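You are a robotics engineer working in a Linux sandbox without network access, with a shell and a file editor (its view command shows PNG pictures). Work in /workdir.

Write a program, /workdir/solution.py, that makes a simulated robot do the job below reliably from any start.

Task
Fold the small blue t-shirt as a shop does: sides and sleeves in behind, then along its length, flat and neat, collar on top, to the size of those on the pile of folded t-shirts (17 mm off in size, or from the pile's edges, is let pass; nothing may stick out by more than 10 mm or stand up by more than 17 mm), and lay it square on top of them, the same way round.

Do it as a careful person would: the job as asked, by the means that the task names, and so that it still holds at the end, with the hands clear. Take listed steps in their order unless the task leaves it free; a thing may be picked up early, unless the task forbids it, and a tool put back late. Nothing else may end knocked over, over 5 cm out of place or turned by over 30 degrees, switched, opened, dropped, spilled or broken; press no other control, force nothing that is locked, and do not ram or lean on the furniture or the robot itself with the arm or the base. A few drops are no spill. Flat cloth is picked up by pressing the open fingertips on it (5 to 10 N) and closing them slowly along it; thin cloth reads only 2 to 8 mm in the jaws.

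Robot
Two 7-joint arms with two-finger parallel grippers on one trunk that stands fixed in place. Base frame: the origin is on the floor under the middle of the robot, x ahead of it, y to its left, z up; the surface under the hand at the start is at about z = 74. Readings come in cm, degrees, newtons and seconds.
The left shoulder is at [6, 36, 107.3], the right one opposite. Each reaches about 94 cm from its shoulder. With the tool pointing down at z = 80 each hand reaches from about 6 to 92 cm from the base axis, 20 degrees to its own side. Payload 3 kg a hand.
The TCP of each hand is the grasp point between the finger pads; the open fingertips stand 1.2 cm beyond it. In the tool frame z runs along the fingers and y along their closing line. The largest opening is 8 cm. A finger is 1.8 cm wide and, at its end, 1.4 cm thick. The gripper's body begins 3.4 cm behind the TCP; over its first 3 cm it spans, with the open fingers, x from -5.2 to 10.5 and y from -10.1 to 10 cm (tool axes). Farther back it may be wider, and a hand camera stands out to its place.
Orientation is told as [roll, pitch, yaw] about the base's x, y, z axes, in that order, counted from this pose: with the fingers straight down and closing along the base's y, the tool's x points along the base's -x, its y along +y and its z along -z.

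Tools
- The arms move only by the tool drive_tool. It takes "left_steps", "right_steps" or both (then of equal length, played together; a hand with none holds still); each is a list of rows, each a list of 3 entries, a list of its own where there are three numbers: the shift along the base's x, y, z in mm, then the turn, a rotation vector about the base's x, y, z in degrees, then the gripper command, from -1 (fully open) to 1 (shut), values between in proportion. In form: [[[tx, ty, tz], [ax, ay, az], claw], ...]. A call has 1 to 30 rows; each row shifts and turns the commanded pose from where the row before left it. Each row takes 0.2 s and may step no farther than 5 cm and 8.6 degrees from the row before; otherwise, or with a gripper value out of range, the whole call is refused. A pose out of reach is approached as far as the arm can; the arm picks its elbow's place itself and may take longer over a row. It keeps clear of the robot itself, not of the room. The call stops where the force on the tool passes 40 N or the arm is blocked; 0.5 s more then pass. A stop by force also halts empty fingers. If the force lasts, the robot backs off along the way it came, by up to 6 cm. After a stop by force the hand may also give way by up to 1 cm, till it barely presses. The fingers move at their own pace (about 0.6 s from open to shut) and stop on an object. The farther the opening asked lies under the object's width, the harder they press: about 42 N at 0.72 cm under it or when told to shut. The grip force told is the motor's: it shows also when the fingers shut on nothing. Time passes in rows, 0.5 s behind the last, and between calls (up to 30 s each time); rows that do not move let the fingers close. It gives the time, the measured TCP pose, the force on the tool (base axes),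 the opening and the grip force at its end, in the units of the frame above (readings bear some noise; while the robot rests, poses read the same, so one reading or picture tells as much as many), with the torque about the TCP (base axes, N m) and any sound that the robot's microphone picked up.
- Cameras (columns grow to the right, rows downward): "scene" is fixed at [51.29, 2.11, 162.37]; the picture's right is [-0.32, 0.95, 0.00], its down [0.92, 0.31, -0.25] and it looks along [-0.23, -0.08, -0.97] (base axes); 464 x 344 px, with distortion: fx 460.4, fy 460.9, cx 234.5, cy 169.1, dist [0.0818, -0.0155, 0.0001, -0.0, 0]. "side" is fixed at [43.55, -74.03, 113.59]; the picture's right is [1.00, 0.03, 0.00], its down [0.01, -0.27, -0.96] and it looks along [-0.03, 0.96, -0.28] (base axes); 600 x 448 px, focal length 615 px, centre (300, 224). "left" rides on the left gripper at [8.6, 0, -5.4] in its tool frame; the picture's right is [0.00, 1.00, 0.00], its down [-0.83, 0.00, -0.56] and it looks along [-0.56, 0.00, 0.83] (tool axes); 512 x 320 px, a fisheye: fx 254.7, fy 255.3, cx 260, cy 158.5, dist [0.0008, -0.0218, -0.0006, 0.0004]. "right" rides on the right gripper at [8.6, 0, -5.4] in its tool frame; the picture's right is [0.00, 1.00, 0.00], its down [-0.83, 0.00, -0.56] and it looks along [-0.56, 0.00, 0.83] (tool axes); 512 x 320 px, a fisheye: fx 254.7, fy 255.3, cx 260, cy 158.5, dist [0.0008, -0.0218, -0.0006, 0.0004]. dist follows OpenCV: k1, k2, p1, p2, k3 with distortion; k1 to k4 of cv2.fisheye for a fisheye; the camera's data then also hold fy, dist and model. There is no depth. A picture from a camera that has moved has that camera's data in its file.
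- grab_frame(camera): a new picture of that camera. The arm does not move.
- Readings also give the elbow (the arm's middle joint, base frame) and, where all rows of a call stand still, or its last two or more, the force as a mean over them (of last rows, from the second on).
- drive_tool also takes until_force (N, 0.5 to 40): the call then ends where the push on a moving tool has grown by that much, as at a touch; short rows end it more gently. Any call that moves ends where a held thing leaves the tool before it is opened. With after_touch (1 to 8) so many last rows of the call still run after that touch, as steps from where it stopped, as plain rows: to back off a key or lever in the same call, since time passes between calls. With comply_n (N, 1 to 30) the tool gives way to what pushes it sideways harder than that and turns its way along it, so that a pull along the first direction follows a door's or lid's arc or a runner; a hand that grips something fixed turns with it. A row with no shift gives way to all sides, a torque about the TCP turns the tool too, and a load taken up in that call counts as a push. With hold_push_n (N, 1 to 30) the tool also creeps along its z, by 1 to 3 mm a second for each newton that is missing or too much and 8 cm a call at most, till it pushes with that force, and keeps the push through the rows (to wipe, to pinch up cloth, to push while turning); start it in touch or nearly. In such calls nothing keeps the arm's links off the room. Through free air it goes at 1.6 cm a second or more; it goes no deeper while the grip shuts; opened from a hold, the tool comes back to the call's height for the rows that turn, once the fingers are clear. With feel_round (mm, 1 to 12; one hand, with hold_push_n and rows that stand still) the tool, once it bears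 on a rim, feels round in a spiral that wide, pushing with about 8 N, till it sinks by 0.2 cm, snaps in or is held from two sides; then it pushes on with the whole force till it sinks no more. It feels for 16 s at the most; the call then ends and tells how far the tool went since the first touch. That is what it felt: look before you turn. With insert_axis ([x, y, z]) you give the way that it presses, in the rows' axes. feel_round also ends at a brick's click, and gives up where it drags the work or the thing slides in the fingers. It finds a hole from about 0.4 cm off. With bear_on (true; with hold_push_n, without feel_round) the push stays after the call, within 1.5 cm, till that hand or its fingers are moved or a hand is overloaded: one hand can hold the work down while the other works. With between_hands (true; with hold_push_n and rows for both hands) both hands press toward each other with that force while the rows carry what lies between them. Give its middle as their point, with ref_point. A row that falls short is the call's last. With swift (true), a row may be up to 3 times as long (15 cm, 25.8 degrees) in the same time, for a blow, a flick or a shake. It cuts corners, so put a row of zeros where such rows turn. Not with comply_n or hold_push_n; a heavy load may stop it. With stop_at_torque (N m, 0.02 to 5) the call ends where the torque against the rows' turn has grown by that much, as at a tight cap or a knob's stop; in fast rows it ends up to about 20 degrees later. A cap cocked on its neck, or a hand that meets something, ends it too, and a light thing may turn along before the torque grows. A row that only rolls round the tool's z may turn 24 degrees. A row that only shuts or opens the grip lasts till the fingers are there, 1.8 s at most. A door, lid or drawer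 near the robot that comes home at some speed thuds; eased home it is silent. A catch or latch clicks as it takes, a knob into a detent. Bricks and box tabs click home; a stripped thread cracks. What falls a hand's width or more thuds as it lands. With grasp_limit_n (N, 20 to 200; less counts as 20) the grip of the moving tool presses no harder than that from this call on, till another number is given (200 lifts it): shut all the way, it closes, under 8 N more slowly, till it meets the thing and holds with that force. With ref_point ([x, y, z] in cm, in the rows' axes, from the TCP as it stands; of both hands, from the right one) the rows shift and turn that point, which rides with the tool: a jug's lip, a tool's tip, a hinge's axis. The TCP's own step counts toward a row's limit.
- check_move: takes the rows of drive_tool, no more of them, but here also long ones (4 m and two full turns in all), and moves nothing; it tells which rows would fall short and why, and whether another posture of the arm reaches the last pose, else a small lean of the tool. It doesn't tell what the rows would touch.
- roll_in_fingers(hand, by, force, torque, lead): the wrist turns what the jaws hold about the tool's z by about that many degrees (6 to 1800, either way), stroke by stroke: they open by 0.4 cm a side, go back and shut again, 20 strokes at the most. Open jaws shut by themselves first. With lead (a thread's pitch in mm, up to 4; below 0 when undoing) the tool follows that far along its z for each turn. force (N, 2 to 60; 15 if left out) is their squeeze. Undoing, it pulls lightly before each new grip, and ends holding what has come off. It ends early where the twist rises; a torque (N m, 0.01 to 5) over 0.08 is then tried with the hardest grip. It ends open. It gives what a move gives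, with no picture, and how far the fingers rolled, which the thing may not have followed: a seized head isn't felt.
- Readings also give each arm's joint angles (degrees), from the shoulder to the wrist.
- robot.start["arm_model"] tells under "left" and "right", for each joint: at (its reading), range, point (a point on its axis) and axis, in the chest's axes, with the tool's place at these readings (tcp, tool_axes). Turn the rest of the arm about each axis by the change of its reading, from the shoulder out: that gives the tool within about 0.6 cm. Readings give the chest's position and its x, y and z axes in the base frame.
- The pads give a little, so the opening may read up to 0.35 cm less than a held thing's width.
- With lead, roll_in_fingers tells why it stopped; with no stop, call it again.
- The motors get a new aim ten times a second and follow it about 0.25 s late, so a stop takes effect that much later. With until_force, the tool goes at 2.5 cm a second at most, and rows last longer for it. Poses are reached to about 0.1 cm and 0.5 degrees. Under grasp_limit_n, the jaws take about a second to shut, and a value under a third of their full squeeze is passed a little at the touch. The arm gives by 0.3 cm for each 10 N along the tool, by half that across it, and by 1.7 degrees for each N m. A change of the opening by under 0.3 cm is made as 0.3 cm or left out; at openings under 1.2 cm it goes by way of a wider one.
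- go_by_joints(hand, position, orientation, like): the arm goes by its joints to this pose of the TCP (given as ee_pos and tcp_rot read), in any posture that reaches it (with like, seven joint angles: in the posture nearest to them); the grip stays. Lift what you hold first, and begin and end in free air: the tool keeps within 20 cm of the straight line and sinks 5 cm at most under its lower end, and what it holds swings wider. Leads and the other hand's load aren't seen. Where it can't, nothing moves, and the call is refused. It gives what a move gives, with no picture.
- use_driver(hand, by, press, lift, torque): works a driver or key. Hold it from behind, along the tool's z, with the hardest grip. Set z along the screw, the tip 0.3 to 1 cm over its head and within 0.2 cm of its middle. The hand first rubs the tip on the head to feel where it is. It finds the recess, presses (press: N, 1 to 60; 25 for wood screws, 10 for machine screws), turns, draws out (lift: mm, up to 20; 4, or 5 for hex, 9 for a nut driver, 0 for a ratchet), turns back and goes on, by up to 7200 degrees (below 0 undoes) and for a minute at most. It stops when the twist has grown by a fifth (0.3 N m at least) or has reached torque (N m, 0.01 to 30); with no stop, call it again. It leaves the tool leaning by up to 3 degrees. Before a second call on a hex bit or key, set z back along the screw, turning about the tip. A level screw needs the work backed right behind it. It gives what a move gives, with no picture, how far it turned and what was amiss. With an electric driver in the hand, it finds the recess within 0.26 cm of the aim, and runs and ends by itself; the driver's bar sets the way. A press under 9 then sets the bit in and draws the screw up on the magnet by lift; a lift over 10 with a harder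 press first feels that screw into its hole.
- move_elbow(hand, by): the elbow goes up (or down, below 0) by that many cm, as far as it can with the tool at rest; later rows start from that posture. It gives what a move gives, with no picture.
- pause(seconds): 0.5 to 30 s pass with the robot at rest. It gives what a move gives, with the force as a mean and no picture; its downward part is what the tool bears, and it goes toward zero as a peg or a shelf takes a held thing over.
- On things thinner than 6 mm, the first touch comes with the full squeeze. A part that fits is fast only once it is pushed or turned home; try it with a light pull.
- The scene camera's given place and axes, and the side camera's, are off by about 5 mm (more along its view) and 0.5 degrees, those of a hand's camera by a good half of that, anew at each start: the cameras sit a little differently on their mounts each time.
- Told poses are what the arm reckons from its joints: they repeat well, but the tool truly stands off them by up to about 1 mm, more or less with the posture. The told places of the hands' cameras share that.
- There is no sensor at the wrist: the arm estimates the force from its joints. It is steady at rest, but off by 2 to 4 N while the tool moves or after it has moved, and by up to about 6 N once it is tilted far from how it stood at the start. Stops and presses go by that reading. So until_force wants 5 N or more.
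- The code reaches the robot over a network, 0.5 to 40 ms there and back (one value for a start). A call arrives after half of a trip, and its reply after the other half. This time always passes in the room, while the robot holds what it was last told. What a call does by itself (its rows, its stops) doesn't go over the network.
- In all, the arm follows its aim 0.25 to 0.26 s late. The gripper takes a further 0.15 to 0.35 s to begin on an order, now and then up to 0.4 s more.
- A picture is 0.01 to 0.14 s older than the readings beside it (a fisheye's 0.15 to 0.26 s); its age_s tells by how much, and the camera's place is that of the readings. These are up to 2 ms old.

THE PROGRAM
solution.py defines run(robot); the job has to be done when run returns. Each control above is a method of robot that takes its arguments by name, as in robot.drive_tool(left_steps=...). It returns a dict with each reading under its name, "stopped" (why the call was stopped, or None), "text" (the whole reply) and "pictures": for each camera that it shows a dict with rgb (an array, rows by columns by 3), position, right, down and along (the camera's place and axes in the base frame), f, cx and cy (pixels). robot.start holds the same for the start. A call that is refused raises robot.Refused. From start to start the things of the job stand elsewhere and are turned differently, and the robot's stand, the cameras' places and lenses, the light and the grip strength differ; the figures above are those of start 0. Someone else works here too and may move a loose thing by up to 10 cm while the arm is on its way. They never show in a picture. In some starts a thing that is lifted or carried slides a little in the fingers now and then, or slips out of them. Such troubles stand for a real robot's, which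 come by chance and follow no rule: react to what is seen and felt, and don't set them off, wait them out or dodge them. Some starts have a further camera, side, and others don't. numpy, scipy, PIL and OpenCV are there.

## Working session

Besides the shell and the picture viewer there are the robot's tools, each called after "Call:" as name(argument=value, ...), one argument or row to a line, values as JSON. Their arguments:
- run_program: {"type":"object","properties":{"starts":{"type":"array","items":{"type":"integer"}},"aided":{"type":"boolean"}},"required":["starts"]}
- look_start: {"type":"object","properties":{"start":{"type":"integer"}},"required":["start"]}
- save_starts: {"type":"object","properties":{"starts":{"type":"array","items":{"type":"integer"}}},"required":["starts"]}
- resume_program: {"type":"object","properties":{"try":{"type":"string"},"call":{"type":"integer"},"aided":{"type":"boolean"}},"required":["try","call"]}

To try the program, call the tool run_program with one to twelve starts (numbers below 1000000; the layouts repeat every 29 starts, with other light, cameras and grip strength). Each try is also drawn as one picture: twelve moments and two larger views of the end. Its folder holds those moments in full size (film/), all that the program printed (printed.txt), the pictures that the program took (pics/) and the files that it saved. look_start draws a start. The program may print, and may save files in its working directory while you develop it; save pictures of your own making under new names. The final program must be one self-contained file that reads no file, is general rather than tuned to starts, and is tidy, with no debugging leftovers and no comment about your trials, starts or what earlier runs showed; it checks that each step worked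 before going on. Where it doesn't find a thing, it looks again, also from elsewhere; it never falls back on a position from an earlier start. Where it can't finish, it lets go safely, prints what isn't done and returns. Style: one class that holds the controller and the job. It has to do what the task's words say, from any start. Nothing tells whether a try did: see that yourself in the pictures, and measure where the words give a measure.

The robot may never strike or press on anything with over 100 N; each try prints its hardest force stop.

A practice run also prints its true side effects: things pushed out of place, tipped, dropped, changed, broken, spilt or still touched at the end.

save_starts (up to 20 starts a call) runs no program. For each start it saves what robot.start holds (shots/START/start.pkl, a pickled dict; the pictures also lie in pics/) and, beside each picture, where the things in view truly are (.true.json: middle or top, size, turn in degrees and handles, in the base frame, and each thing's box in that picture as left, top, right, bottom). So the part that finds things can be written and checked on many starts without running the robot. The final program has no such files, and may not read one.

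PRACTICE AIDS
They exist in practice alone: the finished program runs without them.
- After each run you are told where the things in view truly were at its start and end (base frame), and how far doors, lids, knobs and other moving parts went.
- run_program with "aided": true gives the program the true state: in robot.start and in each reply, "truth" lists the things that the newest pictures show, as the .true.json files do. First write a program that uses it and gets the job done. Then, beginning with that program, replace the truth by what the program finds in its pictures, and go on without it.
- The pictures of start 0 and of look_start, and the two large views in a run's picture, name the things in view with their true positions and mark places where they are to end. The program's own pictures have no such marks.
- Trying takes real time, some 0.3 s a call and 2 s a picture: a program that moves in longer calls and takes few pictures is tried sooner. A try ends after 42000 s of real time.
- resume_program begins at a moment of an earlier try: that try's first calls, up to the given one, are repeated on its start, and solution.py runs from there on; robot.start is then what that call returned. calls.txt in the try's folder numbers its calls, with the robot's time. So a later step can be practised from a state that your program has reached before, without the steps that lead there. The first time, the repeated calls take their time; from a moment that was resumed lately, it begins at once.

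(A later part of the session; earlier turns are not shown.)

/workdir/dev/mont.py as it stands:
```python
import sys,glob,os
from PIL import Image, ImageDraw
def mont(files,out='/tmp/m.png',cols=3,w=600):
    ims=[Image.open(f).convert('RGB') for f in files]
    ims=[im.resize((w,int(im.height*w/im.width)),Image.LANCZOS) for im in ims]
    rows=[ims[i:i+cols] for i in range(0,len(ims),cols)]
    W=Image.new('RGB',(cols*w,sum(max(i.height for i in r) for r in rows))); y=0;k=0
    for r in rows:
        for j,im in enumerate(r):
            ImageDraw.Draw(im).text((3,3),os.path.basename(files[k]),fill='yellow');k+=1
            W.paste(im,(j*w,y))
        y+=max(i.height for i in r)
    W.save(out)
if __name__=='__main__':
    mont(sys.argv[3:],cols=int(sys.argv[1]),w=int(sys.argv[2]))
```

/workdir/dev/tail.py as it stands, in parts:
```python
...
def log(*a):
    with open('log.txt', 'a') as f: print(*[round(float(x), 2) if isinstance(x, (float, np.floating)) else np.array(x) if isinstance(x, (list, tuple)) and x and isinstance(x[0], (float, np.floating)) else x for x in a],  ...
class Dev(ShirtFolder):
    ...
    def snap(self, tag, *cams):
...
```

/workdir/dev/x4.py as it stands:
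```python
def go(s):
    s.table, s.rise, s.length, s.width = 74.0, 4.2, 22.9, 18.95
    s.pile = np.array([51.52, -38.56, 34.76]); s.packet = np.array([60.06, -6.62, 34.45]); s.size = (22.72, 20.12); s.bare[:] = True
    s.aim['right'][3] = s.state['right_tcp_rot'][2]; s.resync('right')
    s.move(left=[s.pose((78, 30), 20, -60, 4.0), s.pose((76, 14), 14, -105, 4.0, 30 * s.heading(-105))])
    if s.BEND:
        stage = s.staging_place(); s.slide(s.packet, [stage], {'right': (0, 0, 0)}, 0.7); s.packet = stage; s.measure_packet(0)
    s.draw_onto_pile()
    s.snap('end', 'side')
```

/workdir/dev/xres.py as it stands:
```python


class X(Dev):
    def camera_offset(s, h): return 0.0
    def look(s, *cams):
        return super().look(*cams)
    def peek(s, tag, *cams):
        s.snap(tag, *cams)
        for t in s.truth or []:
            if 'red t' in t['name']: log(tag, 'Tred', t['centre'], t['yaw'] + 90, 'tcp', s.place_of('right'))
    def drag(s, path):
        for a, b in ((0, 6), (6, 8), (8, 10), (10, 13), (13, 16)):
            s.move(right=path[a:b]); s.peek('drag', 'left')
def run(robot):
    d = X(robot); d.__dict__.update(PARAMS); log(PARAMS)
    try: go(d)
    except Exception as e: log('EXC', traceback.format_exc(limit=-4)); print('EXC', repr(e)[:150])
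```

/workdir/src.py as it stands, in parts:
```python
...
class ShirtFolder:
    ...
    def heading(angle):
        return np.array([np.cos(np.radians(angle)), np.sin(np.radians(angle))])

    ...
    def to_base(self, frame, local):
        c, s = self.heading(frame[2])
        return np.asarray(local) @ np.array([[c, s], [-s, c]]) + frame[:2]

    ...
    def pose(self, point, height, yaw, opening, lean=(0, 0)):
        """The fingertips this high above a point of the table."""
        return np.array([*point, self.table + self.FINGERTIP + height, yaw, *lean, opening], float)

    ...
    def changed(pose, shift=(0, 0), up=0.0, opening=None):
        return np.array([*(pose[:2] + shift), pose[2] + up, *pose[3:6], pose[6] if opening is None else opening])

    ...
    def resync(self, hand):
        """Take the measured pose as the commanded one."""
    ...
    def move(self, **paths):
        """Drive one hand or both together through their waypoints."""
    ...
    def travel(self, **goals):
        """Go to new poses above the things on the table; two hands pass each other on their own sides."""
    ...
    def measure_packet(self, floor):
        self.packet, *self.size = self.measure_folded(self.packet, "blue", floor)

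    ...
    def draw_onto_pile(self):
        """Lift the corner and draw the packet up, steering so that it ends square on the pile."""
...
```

Call:
resume_program(
  try="012_start82",
  call=79,
  aided=true,
)

```text
start 82: the program ran to its end; ended at 165 s after 21 calls; force stops 0; side effects: none; picture: runs/013_start82/film.png
truly, at the start (base frame, cm): small blue t-shirt middle [43.3, 6.7, 74.2], its own corners (two of the hem, then the upper outer ends) [[20.2, -10.0, 74.2], [20.1, 23.3, 74.2], [54.7, 32.0, 74.3], [54.9, -18.5, 74.3]], the middle of its top edge [63.6, 6.7, 74.2], 100% lying open; folded red t-shirt middle [51.4, -38.6, 77.1], turned -56.0 degrees; folded yellow t-shirt middle [51.0, -38.7, 75.0], turned -59.0 degrees
truly, at the end (base frame, cm): small blue t-shirt middle [50.4, -38.1, 78.8], its own corners (two of the hem, then the upper outer ends) [[55.1, -30.8, 78.0], [59.6, -36.6, 78.6], [51.5, -32.4, 79.3], [56.0, -39.7, 79.5]], the middle of its top edge [59.1, -31.7, 76.2], 29% lying open; folded yellow t-shirt middle [50.9, -38.8, 75.0], turned -59.0 degrees; folded red t-shirt middle [50.1, -43.8, 77.1], turned -57.0 degrees; box of laundry bluing middle [88.5, -46.0, 80.0], turned -85.0 degrees
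EXC Trouble('the cloth cannot be pinched')
```

```bash
cd /workdir && cat runs/013_start82/log.txt | grep -v '^    J' | cut -c1-260; ls runs/013_start82; cat runs/013_start82/calls.txt | tail -25
```

```text
{'PULL_HEIGHT': 10}
  t=134.2  |l [75.96, 13.94, 89.3] err[-0.04 -0.06  0.1 ] F[0.3, -1.9, 0.9] o3.95 g0
  t=136.6  |r [56.91, -19.07, 82.21] err[-0.05  0.03  0.01] F[-0.5, 0.6, 0.2] o4.19 g0
  t=138.5  |r [56.96, -19.11, 75.81] err[ 0.   -0.01  0.06] F[-1.8, 1.7, 0.0] o4.19 g0
  t=140.8  |r [57.54, -17.08, 75.76] err[ 0.02 -0.    0.01] F[-1.0, 0.5, -0.5] o0.00 g24
pinch [(0.0, 24.0)]
  t=142.6  |r [57.51, -17.07, 84.79] err[-0.01  0.01  0.04] F[-2.0, 0.3, -1.5] o3.01 g0
  t=144.3  |r [56.97, -19.12, 82.24] err[ 0.01 -0.02  0.04] F[-1.8, 0.1, 0.1] o4.19 g0
  t=146.2  |r [56.98, -19.03, 75.69] err[0.02 0.07 0.01] F[-1.3, 1.2, -0.2] o4.19 g0
  t=148.3  |r [57.54, -17.04, 75.68] err[0.02 0.04 0.  ] F[-1.2, 0.5, -1.6] o0.00 g23
pinch [(0.0, 23.1)]
  t=150.1  |r [57.51, -17.13, 84.64] err[-0.01 -0.05 -0.04] F[-0.7, 0.3, -1.9] o3.01 g0
  t=151.8  |r [56.95, -19.05, 82.24] err[-0.01  0.05  0.04] F[-1.4, 1.0, -0.7] o4.19 g0
  t=153.8  |r [57.01, -19.04, 75.59] err[ 0.05  0.06 -0.02] F[-1.3, -0.1, 0.0] o4.19 g0
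  t=156.1  |r [57.52, -17.02, 75.6] err[ 0.    0.06 -0.01] F[-1.0, -0.4, -0.9] o0.00 g22
pinch [(0.0, 22.3)]
  t=157.9  |r [57.55, -17.11, 84.57] err[ 0.03 -0.03 -0.04] F[-2.1, -0.2, -1.7] o3.01 g0
  t=159.2  |r [56.99, -19.09, 82.15] err[ 0.03  0.01 -0.05] F[-0.8, 1.5, -0.9] o4.19 g0
  t=161.1  |r [56.99, -19.04, 75.61] err[0.03 0.06 0.07] F[-1.6, 0.3, 0.5] o4.19 g0
  t=163.4  |r [57.58, -17.07, 75.53] err[ 0.06  0.01 -0.01] F[-2.1, 0.2, -0.9] o0.00 g24
pinch [(0.0, 23.9)]
  t=165.2  |r [57.51, -17.01, 84.51] err[-0.01  0.07 -0.03] F[-1.4, -0.6, -1.6] o3.01 g0
EXC Traceback (most recent call last):
  File "solution.py", line 839, in run
    try: go(d)
         ~~^^^
  File "solution.py", line 848, in go
    s.draw_onto_pile()
    ~~~~~~~~~~~~~~~~^^
  File "solution.py", line 733, in draw_onto_pile
    self.grasp(sight, ["right"], self.PULL_PRESS)
    ~~~~~~~~~~^^^^^^^^^^^^^^^^^^^^^^^^^^^^^^^^^^^
  File "solution.py", line 536, in grasp
    raise self.Trouble("the cloth cannot be pinched")
<run_path>.ShirtFolder.Trouble: the cloth cannot be pinched

00pinch_right.pkl
00pinch_right.png
01pinch_right.pkl
01pinch_right.png
02pinch_right.pkl
02pinch_right.png
03pinch_right.pkl
03pinch_right.png
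calls.txt
film
film.png
log.txt
pics
printed.txt
solution.py
76 127.3 s drive_tool
77 127.4 s grab_frame
78 130.6 s drive_tool
79 130.6 s grab_frame
80 134.2 s drive_tool
81 136.6 s drive_tool
82 138.5 s drive_tool
83 140.8 s drive_tool
84 140.8 s grab_frame
85 142.6 s drive_tool
86 144.3 s drive_tool
87 146.2 s drive_tool
88 148.3 s drive_tool
89 148.4 s grab_frame
90 150.1 s drive_tool
91 151.8 s drive_tool
92 153.8 s drive_tool
93 156.1 s drive_tool
94 156.1 s grab_frame
95 157.9 s drive_tool
96 159.2 s drive_tool
97 161.1 s drive_tool
98 163.4 s drive_tool
99 163.5 s grab_frame
100 165.2 s drive_tool
```

View /workdir/runs/013_start82/film.png

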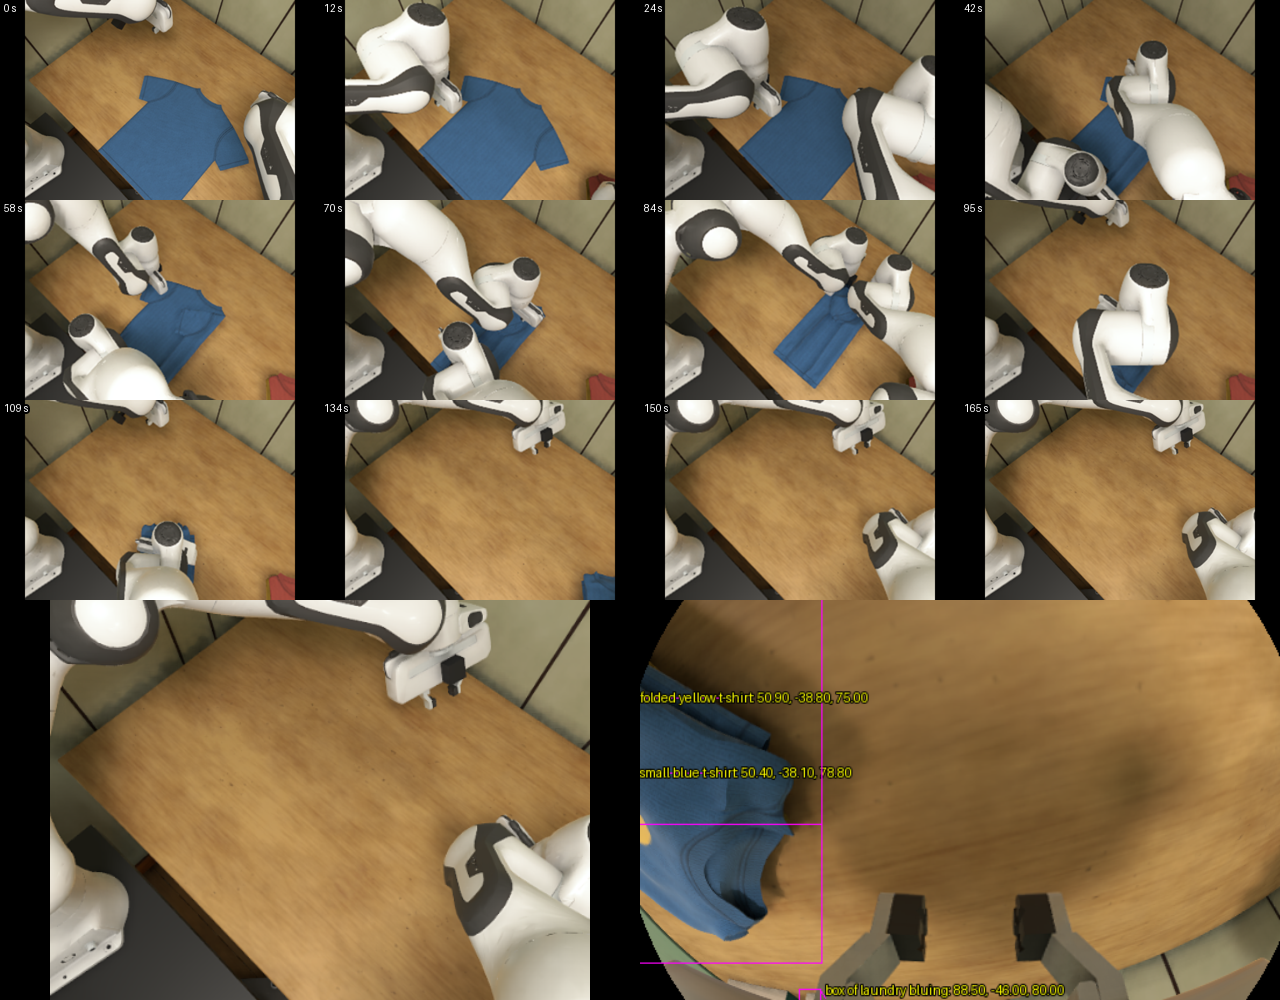

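```bash
cd /workdir && grep -v '^    J' runs/012_start82/log.txt | cut -c1-200 | sed -n '/t=9[0-9]\./,$p' | head -70; sed -n 60,82p runs/012_start82/calls.txt
```

```text
  t=93.7  |l [59.92, 36.81, 101.04] err[-0.08  0.   -0.16] F[0.1, -1.2, -0.1] o3.95 g0 |r [35.13, 3.68, 99.61] err[-0.    0.04 -0.02] F[-0.9, -0.4, -0.3] o3.97 g0
  t=94.8  |r [35.25, 3.58, 99.53] err[ 0.12 -0.06 -0.1 ] F[0.3, 0.9, -0.6] o3.97 g0
  look 14
  Tblue [35.8  3.5 75.1] [[28.1, 0.2, 75.0], [27.4, 7.5, 74.9], [31.9, -0.4, 75.5], [31.8, 7.4, 75.3]] [24.6  2.1 74.2] top 77.7 [[25.8, -6.2, 75.5], [46.8, -5.1, 75.0], [45.0, 13.8, 75.7], [26.7, 12.
blue [ 35.43   3.6  183.15] 22.61 19.82
  t=98.0  |r [49.63, -39.79, 101.78] err[ 0.03 -0.04 -0.05] F[0.3, 0.6, -1.2] o3.97 g0
  look 15
  Tblue [35.8  3.5 75.1] [[28.1, 0.2, 75.0], [27.4, 7.5, 74.9], [31.9, -0.4, 75.5], [31.8, 7.4, 75.3]] [24.6  2.1 74.2] top 77.7 [[25.8, -6.2, 75.5], [46.8, -5.1, 75.0], [45.0, 13.8, 75.7], [26.7, 12.
  Tred [ 51.4 -38.6  77.1] 34.0
red [ 51.52 -38.56  34.76] 21.87 17.92
stage 0 [60.19 -6.72 34.76]
  t=102.9  |r [35.5, 3.58, 83.35] err[ 0.07 -0.02 -0.1 ] F[-0.6, -0.3, 0.7] o7.76 g0
  t=109.5  |r [35.67, 3.57, 76.44] err[ 0.09 -0.03 -0.01] F[-1.3, 1.0, 0.4] o7.74 g0
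  t=110.4  |r [35.65, 3.54, 84.4] err[ 0.07 -0.06 -0.05] F[-0.8, 0.2, -0.6] o7.76 g0
  t=112.2  |r [33.86, 2.28, 99.54] err[ 0.06 -0.08 -0.09] F[0.4, 0.6, -2.8] o3.98 g0
  look 16
  Tblue [35.5  3.7 75.1] [[39.8, 11.0, 74.9], [44.8, 5.1, 75.0], [36.6, 9.2, 75.5], [41.0, 2.6, 75.3]] [44.  11.4 74.2] top 77.5 [[34.0, -10.1, 75.7], [48.4, 1.3, 75.3], [37.7, 17.6, 74.9], [21.6, 4.3
blue [36.52  4.1  39.55] 22.64 20.05
  t=114.3  |r [36.58, 4.12, 83.33] err[ 0.06  0.02 -0.12] F[-0.8, 0.2, 0.1] o7.98 g0
  t=118.6  |r [60.19, -6.74, 84.28] err[-0.   -0.02 -0.17] F[-1.5, 0.6, -1.1] o7.98 g0
  t=120.4  |r [58.41, -7.96, 99.54] err[-0.   -0.   -0.09] F[0.3, 0.8, -0.5] o4.03 g0
  look 17
  Tblue [59.1 -7.  75.1] [[63.9, 0.0, 74.9], [68.4, -6.3, 75.0], [60.5, -1.6, 75.4], [64.5, -8.5, 75.3]] [68.1  0.  74.2] top 77.4 [[56.4, -20.5, 75.7], [72.5, -5.8, 76.0], [62.3, 6.7, 74.9], [45.2, -
  Tred [ 51.4 -38.6  77.1] 34.0
blue [60.06 -6.62 34.45] 22.72 20.12
  t=122.9  |r [56.94, -19.11, 82.07] err[-0.02 -0.01 -0.13] F[-0.5, -0.5, -0.3] o4.03 g0
  t=124.9  |r [57.03, -19.09, 75.94] err[0.07 0.01 0.19] F[-2.6, 0.0, 4.7] o4.03 g0
  t=127.3  |r [57.7, -17.08, 76.0] err[0.17 0.   0.25] F[-1.4, -0.9, 6.8] o0.61 g21
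pinch [(0.61, 20.8)]
  t=130.6  |r [49.01, -49.0, 80.53] err[-0.02  0.03 -0.07] F[-0.9, 2.1, 0.5] o0.59 g21
  t=132.6  |r [48.03, -52.83, 87.54] err[ 0.05  0.06 -0.06] F[-0.3, 0.1, -0.9] o2.99 g0
  t=134.9  |r [49.73, -39.79, 103.72] err[-0.    0.   -0.11] F[0.8, 0.5, -1.4] o3.82 g0
  look 20
  Tblue [ 50.5 -38.3  78.8] [[55.2, -30.9, 78.0], [59.7, -36.8, 78.6], [51.7, -32.5, 79.3], [55.9, -39.9, 79.5]] [ 59.3 -32.   76.3] top 80.7 [[48.3, -51.5, 79.6], [64.3, -38.9, 78.2], [53.5, -24.8, 7
  Tred [ 50.1 -43.8  77.1] 33.0
blue [ 51.23 -38.24  35.6 ] 21.08 18.66
  t=137.1  |r [45.56, -46.55, 83.68] err[ 0.02  0.07 -0.12] F[-1.4, 0.5, -0.1] o7.95 g0
  t=142.6  |r [41.46, -40.79, 83.66] err[-0.01  0.14 -0.14] F[-2.0, 0.9, -1.4] o7.95 g0
  t=144.6  |r [49.5, -39.49, 103.76] err[ 0.03  0.01 -0.07] F[-1.0, 1.1, -0.8] o3.97 g0
  look 21
  Tblue [ 50.5 -38.3  78.7] [[55.2, -30.9, 78.0], [59.7, -36.8, 78.6], [51.7, -32.5, 79.3], [55.9, -39.9, 79.5]] [ 59.3 -32.   76.3] top 80.6 [[48.2, -51.5, 79.5], [64.3, -38.9, 78.2], [53.5, -24.8, 7
  Tred [ 50.1 -43.8  77.1] 33.0
blue [ 51.1  -38.29  35.36] 21.23 18.64
  t=146.7  |r [47.41, -45.2, 83.67] err[-0.   -0.   -0.13] F[-1.6, 0.7, -1.0] o7.95 g0
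  t=152.1  |r [43.35, -39.4, 83.68] err[-0.01  0.09 -0.12] F[0.0, 0.9, -1.7] o7.95 g0
  t=154.2  |r [49.24, -39.53, 103.79] err[-0.09  0.02 -0.04] F[-0.3, 0.6, -1.1] o3.97 g0
  look 22
  Tblue [ 50.5 -38.2  78.7] [[55.2, -30.9, 78.0], [59.7, -36.8, 78.6], [51.6, -32.5, 79.3], [55.9, -39.9, 79.5]] [ 59.2 -32.   76.2] top 80.6 [[48.2, -51.5, 79.6], [64.3, -38.9, 78.2], [53.5, -24.8, 7
  Tred [ 50.1 -43.8  77.1] 33.0
blue [ 51.06 -38.22  35.5 ] 21.16 18.67
60 93.7 s drive_tool
61 94.8 s drive_tool
62 94.9 s grab_frame
63 98.0 s drive_tool
64 98.0 s grab_frame
65 102.9 s drive_tool
66 109.5 s drive_tool
67 110.4 s drive_tool
68 112.2 s drive_tool
69 112.2 s grab_frame
70 114.3 s drive_tool
71 118.6 s drive_tool
72 120.4 s drive_tool
73 120.4 s grab_frame
74 122.9 s drive_tool
75 124.9 s drive_tool
76 127.3 s drive_tool
77 127.4 s grab_frame
78 130.6 s drive_tool
79 130.6 s grab_frame
80 132.6 s drive_tool
81 134.9 s drive_tool
82 135.0 s grab_frame
```

```bash
cd /workdir; tail -3 solution.py
```

```text
    s.draw_onto_pile()
    s.snap('end', 'side')
PARAMS=dict(PULL_HEIGHT=10)
```

Call:
resume_program(
  try="012_start82",
  call=73,
  aided=true,
)

```text
start 82: the program ran to its end; ended at 142 s after 20 calls; force stops 0; side effects: none; picture: runs/014_start82/film.png
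truly, at the start (base frame, cm): small blue t-shirt middle [43.3, 6.7, 74.2], its own corners (two of the hem, then the upper outer ends) [[20.2, -10.0, 74.2], [20.1, 23.3, 74.2], [54.7, 32.0, 74.3], [54.9, -18.5, 74.3]], the middle of its top edge [63.6, 6.7, 74.2], 100% lying open; folded red t-shirt middle [51.4, -38.6, 77.1], turned -56.0 degrees; folded yellow t-shirt middle [51.0, -38.7, 75.0], turned -59.0 degrees
truly, at the end (base frame, cm): small blue t-shirt middle [50.6, -38.2, 79.2], its own corners (two of the hem, then the upper outer ends) [[55.3, -30.7, 78.9], [59.9, -36.8, 79.0], [52.0, -32.6, 79.4], [56.1, -39.7, 79.5]], the middle of its top edge [60.1, -31.2, 78.3], 30% lying open; folded red t-shirt middle [51.4, -38.6, 77.1], turned -56.0 degrees; folded yellow t-shirt middle [51.0, -38.7, 75.0], turned -59.0 degrees
```

```bash
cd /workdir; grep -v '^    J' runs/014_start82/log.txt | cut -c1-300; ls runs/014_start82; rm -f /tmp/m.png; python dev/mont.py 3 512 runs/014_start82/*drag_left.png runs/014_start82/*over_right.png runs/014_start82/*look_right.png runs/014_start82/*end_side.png
```

```text
{'PULL_HEIGHT': 10}
  t=124.0  |l [75.98, 14.03, 89.27] err[-0.02  0.03  0.07] F[-0.1, -0.5, -0.2] o3.95 g0
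  t=126.4  |r [56.96, -19.11, 82.19] err[ 0.   -0.01 -0.01] F[0.0, 0.6, -1.0] o4.03 g0
  t=128.3  |r [57.03, -19.08, 75.92] err[0.07 0.02 0.17] F[-2.9, 0.4, 3.7] o4.03 g0
  t=130.2  |r [57.68, -17.06, 76.03] err[0.16 0.02 0.28] F[-1.2, -0.3, 5.9] o0.61 g21
pinch [(0.61, 21.2)]
  t=132.3  |r [55.5, -25.01, 89.37] err[ 0.01  0.08 -0.03] F[-1.2, 1.3, -1.6] o0.59 g21
drag Tred [ 51.4 -38.6  77.1] 34.0 tcp [ 55.5  -25.01  89.37]
  t=133.3  |r [54.26, -29.82, 89.35] err[ 0.01  0.07 -0.05] F[-0.7, 2.1, -0.9] o0.59 g21
drag Tred [ 51.4 -38.6  77.1] 34.0 tcp [ 54.26 -29.82  89.35]
  t=134.3  |r [53.01, -34.64, 89.36] err[ 0.01  0.05 -0.04] F[-1.0, 2.4, -1.6] o0.59 g20
drag Tred [ 51.4 -38.6  77.1] 34.0 tcp [ 53.01 -34.64  89.36]
  t=135.5  |r [51.09, -41.82, 85.81] err[0.03 0.05 0.  ] F[-1.4, 1.5, -0.8] o0.59 g21
drag Tred [ 51.4 -38.6  77.1] 34.0 tcp [ 51.09 -41.82  85.81]
  t=136.9  |r [49.04, -48.95, 80.55] err[ 0.    0.08 -0.05] F[-0.7, 1.9, 0.7] o0.59 g21
drag Tred [ 51.4 -38.6  77.1] 34.0 tcp [ 49.04 -48.95  80.55]
  t=139.3  |r [48.0, -52.87, 87.59] err[ 0.02  0.02 -0.01] F[-0.6, 0.8, -1.5] o2.99 g0
  t=141.6  |r [49.76, -39.72, 103.78] err[ 0.02  0.08 -0.05] F[0.2, -0.2, -1.1] o3.82 g0
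  look 7
  Tblue [ 50.6 -38.2  79.2] [[55.3, -30.7, 78.9], [59.9, -36.8, 79.0], [52.0, -32.6, 79.4], [56.1, -39.7, 79.5]] [ 60.1 -31.2  78.3] top 81.3 [[48.3, -51.5, 79.6], [64.6, -39.0, 78.9], [53.8, -24.4, 79.5], [36.8, -36.7, 79.1]]
  Tred [ 51.4 -38.6  77.1] 34.0
blue [ 51.61 -37.5   36.21] 22.5 19.36
00pinch_right.pkl
00pinch_right.png
01drag_left.pkl
01drag_left.png
02drag_left.pkl
02drag_left.png
03drag_left.pkl
03drag_left.png
04drag_left.pkl
04drag_left.png
05drag_left.pkl
05drag_left.png
06over_right.pkl
06over_right.png
07look_right.pkl
07look_right.png
08end_side.pkl
08end_side.png
calls.txt
film
film.png
log.txt
pics
printed.txt
solution.py
```

View /tmp/m.png

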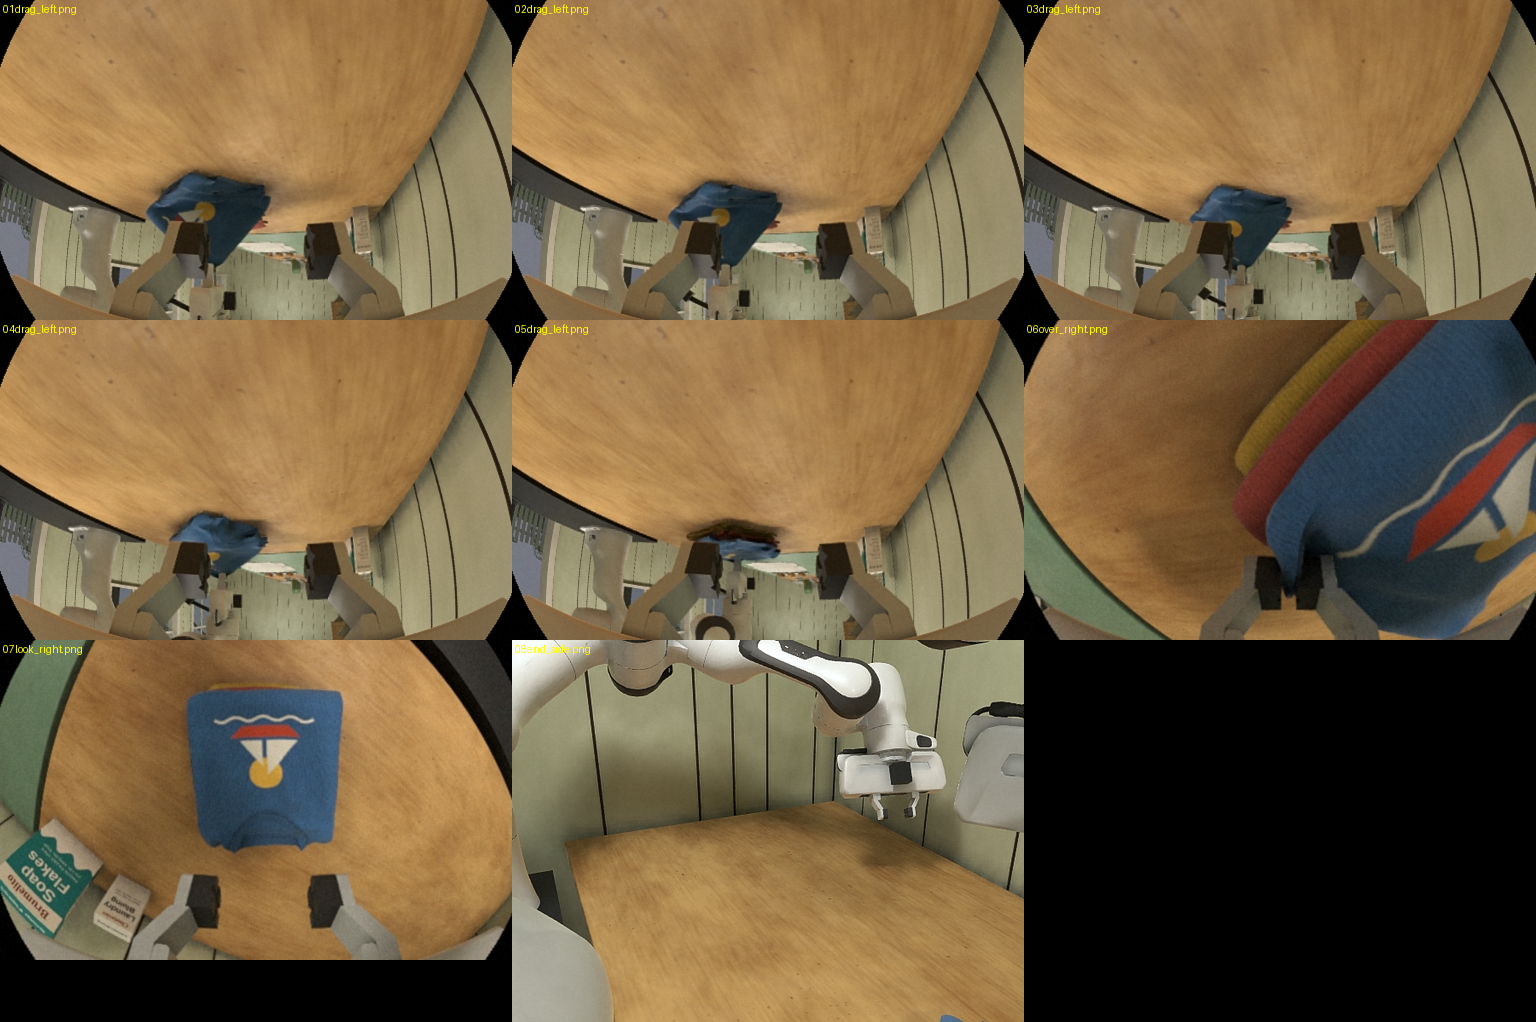

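```bash
cd /workdir && cat > dev/x5.py <<'E'
def go(s):
    s.table, s.rise, s.length, s.width = 74.0, 4.2, 22.9, 18.95
    s.pile = np.array([51.52, -38.56, 34.76]); s.packet = np.array([60.06, -6.62, 34.45]); s.size = (22.72, 20.12); s.bare[:] = True
    s.aim['right'][3] = s.state['right_tcp_rot'][2]; s.resync('right')
    true = s.pile.copy(); s.pile[:2] += 0.9 * s.heading(s.pile[2] + 225)
    s.drag = lambda path: s.move(right=path)
    s.draw_onto_pile(); s.pile = true
    def profile(tag):
        yaw = s.pile[2] - 90
        p = s.pose(s.to_base(s.pile, (-2, 17)), 5, yaw, 8.0, 28 * s.heading(yaw))
        s.move(right=[s.changed(p, up=12), p]); s.snap(tag, 'right')
        for t in s.truth or []:
            if 'blue t' in t['name']: log(tag, t)
        s.move(right=[s.changed(p, up=8)])
    profile('prof')
    for h, along in ((0.9, -9.6), (0.5, -9.6)):
        path = []
        for across in (-3.6, -1.2, 1.2, 3.6):
            over = s.pose(s.to_base(s.packet, (along, across)), s.rise + h, s.packet[2], 8.0)
            if not path: s.travel(right=s.changed(over, up=4)); path = [0]
            s.move(right=[s.changed(over, up=up) for up in (3, 1, 0.3, 0, 0)])
            s.move(right=[s.changed(over, up=3)])
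        s.measure_packet(s.rise)
    profile('prof')
E
cat src.py dev/tail.py dev/xres.py dev/x5.py dev/par.py > solution.py
```

```text
(no output)
```

Call:
resume_program(
  try="012_start82",
  call=73,
  aided=true,
)

```text
start 82: the program ran to its end; ended at 175 s after 37 calls; force stops 0; side effects: none; picture: runs/015_start82/film.png
truly, at the start (base frame, cm): small blue t-shirt middle [43.3, 6.7, 74.2], its own corners (two of the hem, then the upper outer ends) [[20.2, -10.0, 74.2], [20.1, 23.3, 74.2], [54.7, 32.0, 74.3], [54.9, -18.5, 74.3]], the middle of its top edge [63.6, 6.7, 74.2], 100% lying open; folded red t-shirt middle [51.4, -38.6, 77.1], turned -56.0 degrees; folded yellow t-shirt middle [51.0, -38.7, 75.0], turned -59.0 degrees
truly, at the end (base frame, cm): small blue t-shirt middle [50.3, -39.1, 79.1], its own corners (two of the hem, then the upper outer ends) [[55.0, -31.7, 78.9], [59.7, -37.7, 79.0], [51.7, -33.5, 79.5], [55.8, -40.7, 79.5]], the middle of its top edge [59.7, -32.0, 78.3], 30% lying open; folded red t-shirt middle [51.4, -38.6, 77.1], turned -56.0 degrees; folded yellow t-shirt middle [51.0, -38.7, 75.0], turned -59.0 degrees
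```

```bash
cd /workdir; grep -v '^    J' runs/015_start82/log.txt | cut -c1-900; rm -f /tmp/m.png; python dev/mont.py 2 768 runs/015_start82/*prof_right.png runs/015_start82/*look_right.png
```

```text
{'PULL_HEIGHT': 10}
  t=123.0  |r [56.94, -19.08, 82.15] err[-0.02  0.02 -0.05] F[-0.7, -0.4, -0.7] o4.03 g0
  t=124.9  |r [57.01, -19.09, 75.95] err[0.05 0.01 0.2 ] F[-2.5, -0.1, 3.7] o4.03 g0
  t=126.8  |r [57.68, -17.05, 75.99] err[0.16 0.03 0.24] F[-1.4, 0.9, 4.9] o0.58 g31
pinch [(0.58, 31.0)]
  t=130.8  |r [48.92, -49.93, 80.63] err[ 0.04 -0.01  0.03] F[-1.8, 1.9, 0.6] o0.56 g31
  t=132.9  |r [47.88, -53.68, 87.54] err[ 0.06  0.1  -0.06] F[-0.6, 0.8, 0.0] o2.96 g0
  t=135.2  |r [49.65, -40.63, 103.79] err[ 0.07  0.05 -0.04] F[-0.2, 1.6, -1.0] o3.86 g0
  look 2
  Tblue [ 50.4 -39.1  79.2] [[55.0, -31.7, 78.9], [59.7, -37.7, 79.0], [51.8, -33.6, 79.5], [55.8, -40.7, 79.5]] [ 59.8 -32.1  78.3] top 81.3 [[48.1, -52.4, 79.6], [64.3, -39.8, 79.2], [53.3, -25.3, 79.3], [36.6, -37.6, 79.1]]
blue [ 51.31 -38.48  36.76] 22.44 19.46
  t=140.1  |r [40.23, -25.7, 80.23] err[0.05 0.03 0.03] F[-1.6, 0.8, 0.5] o7.95 g0
prof {'name': 'small blue t-shirt', 'centre': [50.4, -39.1, 79.2], 'corners': [[48.1, -52.4, 79.6], [64.3, -39.8, 79.2], [53.3, -25.3, 79.3], [36.6, -37.6, 79.1]], 'top_z': 81.3, 'own_corners': [[55.0, -31.7, 78.9], [59.7, -37.7, 79.0], [51.8, -33.6, 79.5], [55.8, -40.7, 79.5]], 'lies_open': 0.3, 'neck': [59.8, -32.1, 78.3]}
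  t=141.2  |r [40.29, -25.71, 88.19] err[ 0.11  0.02 -0.01] F[-1.1, 0.7, -0.3] o7.95 g0
  t=144.8  |r [45.85, -47.03, 84.32] err[0.08 0.08 0.02] F[-1.6, 1.6, 0.2] o7.95 g0
  t=146.3  |r [45.83, -47.0, 80.42] err[0.06 0.11 0.12] F[-1.2, 0.8, 1.0] o7.97 g0
  t=147.2  |r [45.86, -47.0, 83.38] err[0.09 0.11 0.08] F[0.3, 0.0, -0.7] o7.95 g0
  t=148.8  |r [44.42, -45.08, 80.43] err[0.09 0.1  0.13] F[-1.3, 0.7, 1.9] o7.95 g0
  t=149.5  |r [44.37, -45.14, 83.31] err[0.04 0.04 0.01] F[-0.9, 0.2, -1.4] o7.95 g0
  t=151.1  |r [42.97, -43.14, 80.37] err[0.07 0.12 0.07] F[-2.0, 0.0, 2.1] o7.95 g0
  t=151.8  |r [42.99, -43.24, 83.32] err[0.09 0.02 0.02] F[-1.0, -0.7, -1.1] o7.95 g0
  t=153.4  |r [41.56, -41.23, 80.38] err[0.1  0.11 0.08] F[-1.9, 0.8, 1.5] o7.95 g0
  t=154.4  |r [41.51, -41.22, 83.35] err[0.05 0.12 0.05] F[-1.3, 1.6, -0.8] o7.95 g0
  t=156.3  |r [49.59, -39.69, 103.97] err[0.02 0.09 0.14] F[0.7, 0.7, -1.2] o3.97 g0
  look 4
  Tblue [ 50.4 -39.1  79.1] [[55.0, -31.7, 78.9], [59.7, -37.7, 79.0], [51.7, -33.5, 79.5], [55.8, -40.7, 79.5]] [ 59.7 -32.1  78.3] top 81.2 [[48.1, -52.4, 79.5], [64.3, -39.8, 79.2], [53.3, -25.3, 79.2], [36.5, -37.7, 78.8]]
blue [ 51.25 -38.51  36.84] 22.7 19.45
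  t=158.4  |r [45.81, -47.08, 84.0] err[0.09 0.07 0.1 ] F[-0.8, -0.1, -0.2] o7.95 g0
  t=159.9  |r [45.81, -47.06, 80.15] err[0.09 0.09 0.25] F[-1.8, 0.8, 6.4] o7.95 g0
  t=160.7  |r [45.76, -47.05, 82.97] err[0.04 0.1  0.07] F[-1.3, 0.5, -1.8] o7.95 g0
  t=162.2  |r [44.36, -45.1, 80.19] err[0.08 0.13 0.29] F[-3.3, 0.0, 7.2] o7.95 g0
  t=163.0  |r [44.32, -45.11, 82.87] err[ 0.04  0.12 -0.03] F[-2.1, 0.3, -1.4] o7.95 g0
  t=164.6  |r [42.97, -43.19, 80.19] err[0.13 0.12 0.29] F[-2.1, 0.7, 8.8] o7.95 g0
  t=165.3  |r [42.88, -43.26, 82.93] err[0.04 0.05 0.03] F[-1.0, -0.5, -1.3] o7.95 g0
  t=166.8  |r [41.52, -41.26, 80.07] err[0.12 0.13 0.17] F[-1.8, 0.3, 9.5] o7.95 g0
  t=167.7  |r [41.45, -41.31, 82.91] err[0.05 0.08 0.01] F[-0.7, 1.4, -1.1] o7.95 g0
  t=169.6  |r [49.54, -39.72, 103.89] err[0.03 0.09 0.06] F[-1.9, 0.9, -1.1] o3.97 g0
  look 5
  Tblue [ 50.3 -39.1  79.1] [[55.0, -31.7, 78.9], [59.7, -37.7, 79.0], [51.7, -33.5, 79.5], [55.8, -40.7, 79.5]] [ 59.7 -32.   78.3] top 81.2 [[48.1, -52.4, 79.5], [64.3, -39.8, 79.2], [53.1, -25.3, 79.1], [36.4, -37.7, 78.7]]
blue [ 51.21 -38.55  36.9 ] 22.76 19.47
  t=173.6  |r [40.15, -25.66, 80.34] err[-0.03  0.07  0.14] F[-2.3, 0.5, 1.9] o8.00 g0
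prof {'name': 'small blue t-shirt', 'centre': [50.3, -39.1, 79.1], 'corners': [[48.1, -52.4, 79.5], [64.3, -39.8, 79.2], [53.1, -25.3, 79.1], [36.4, -37.7, 78.7]], 'top_z': 81.2, 'own_corners': [[55.0, -31.7, 78.9], [59.7, -37.7, 79.0], [51.7, -33.5, 79.5], [55.8, -40.7, 79.5]], 'lies_open': 0.3, 'neck': [59.7, -32.0, 78.3]}
  t=174.6  |r [40.14, -25.64, 88.29] err[-0.04  0.09  0.09] F[-0.8, 1.6, 0.1] o8.00 g0
```

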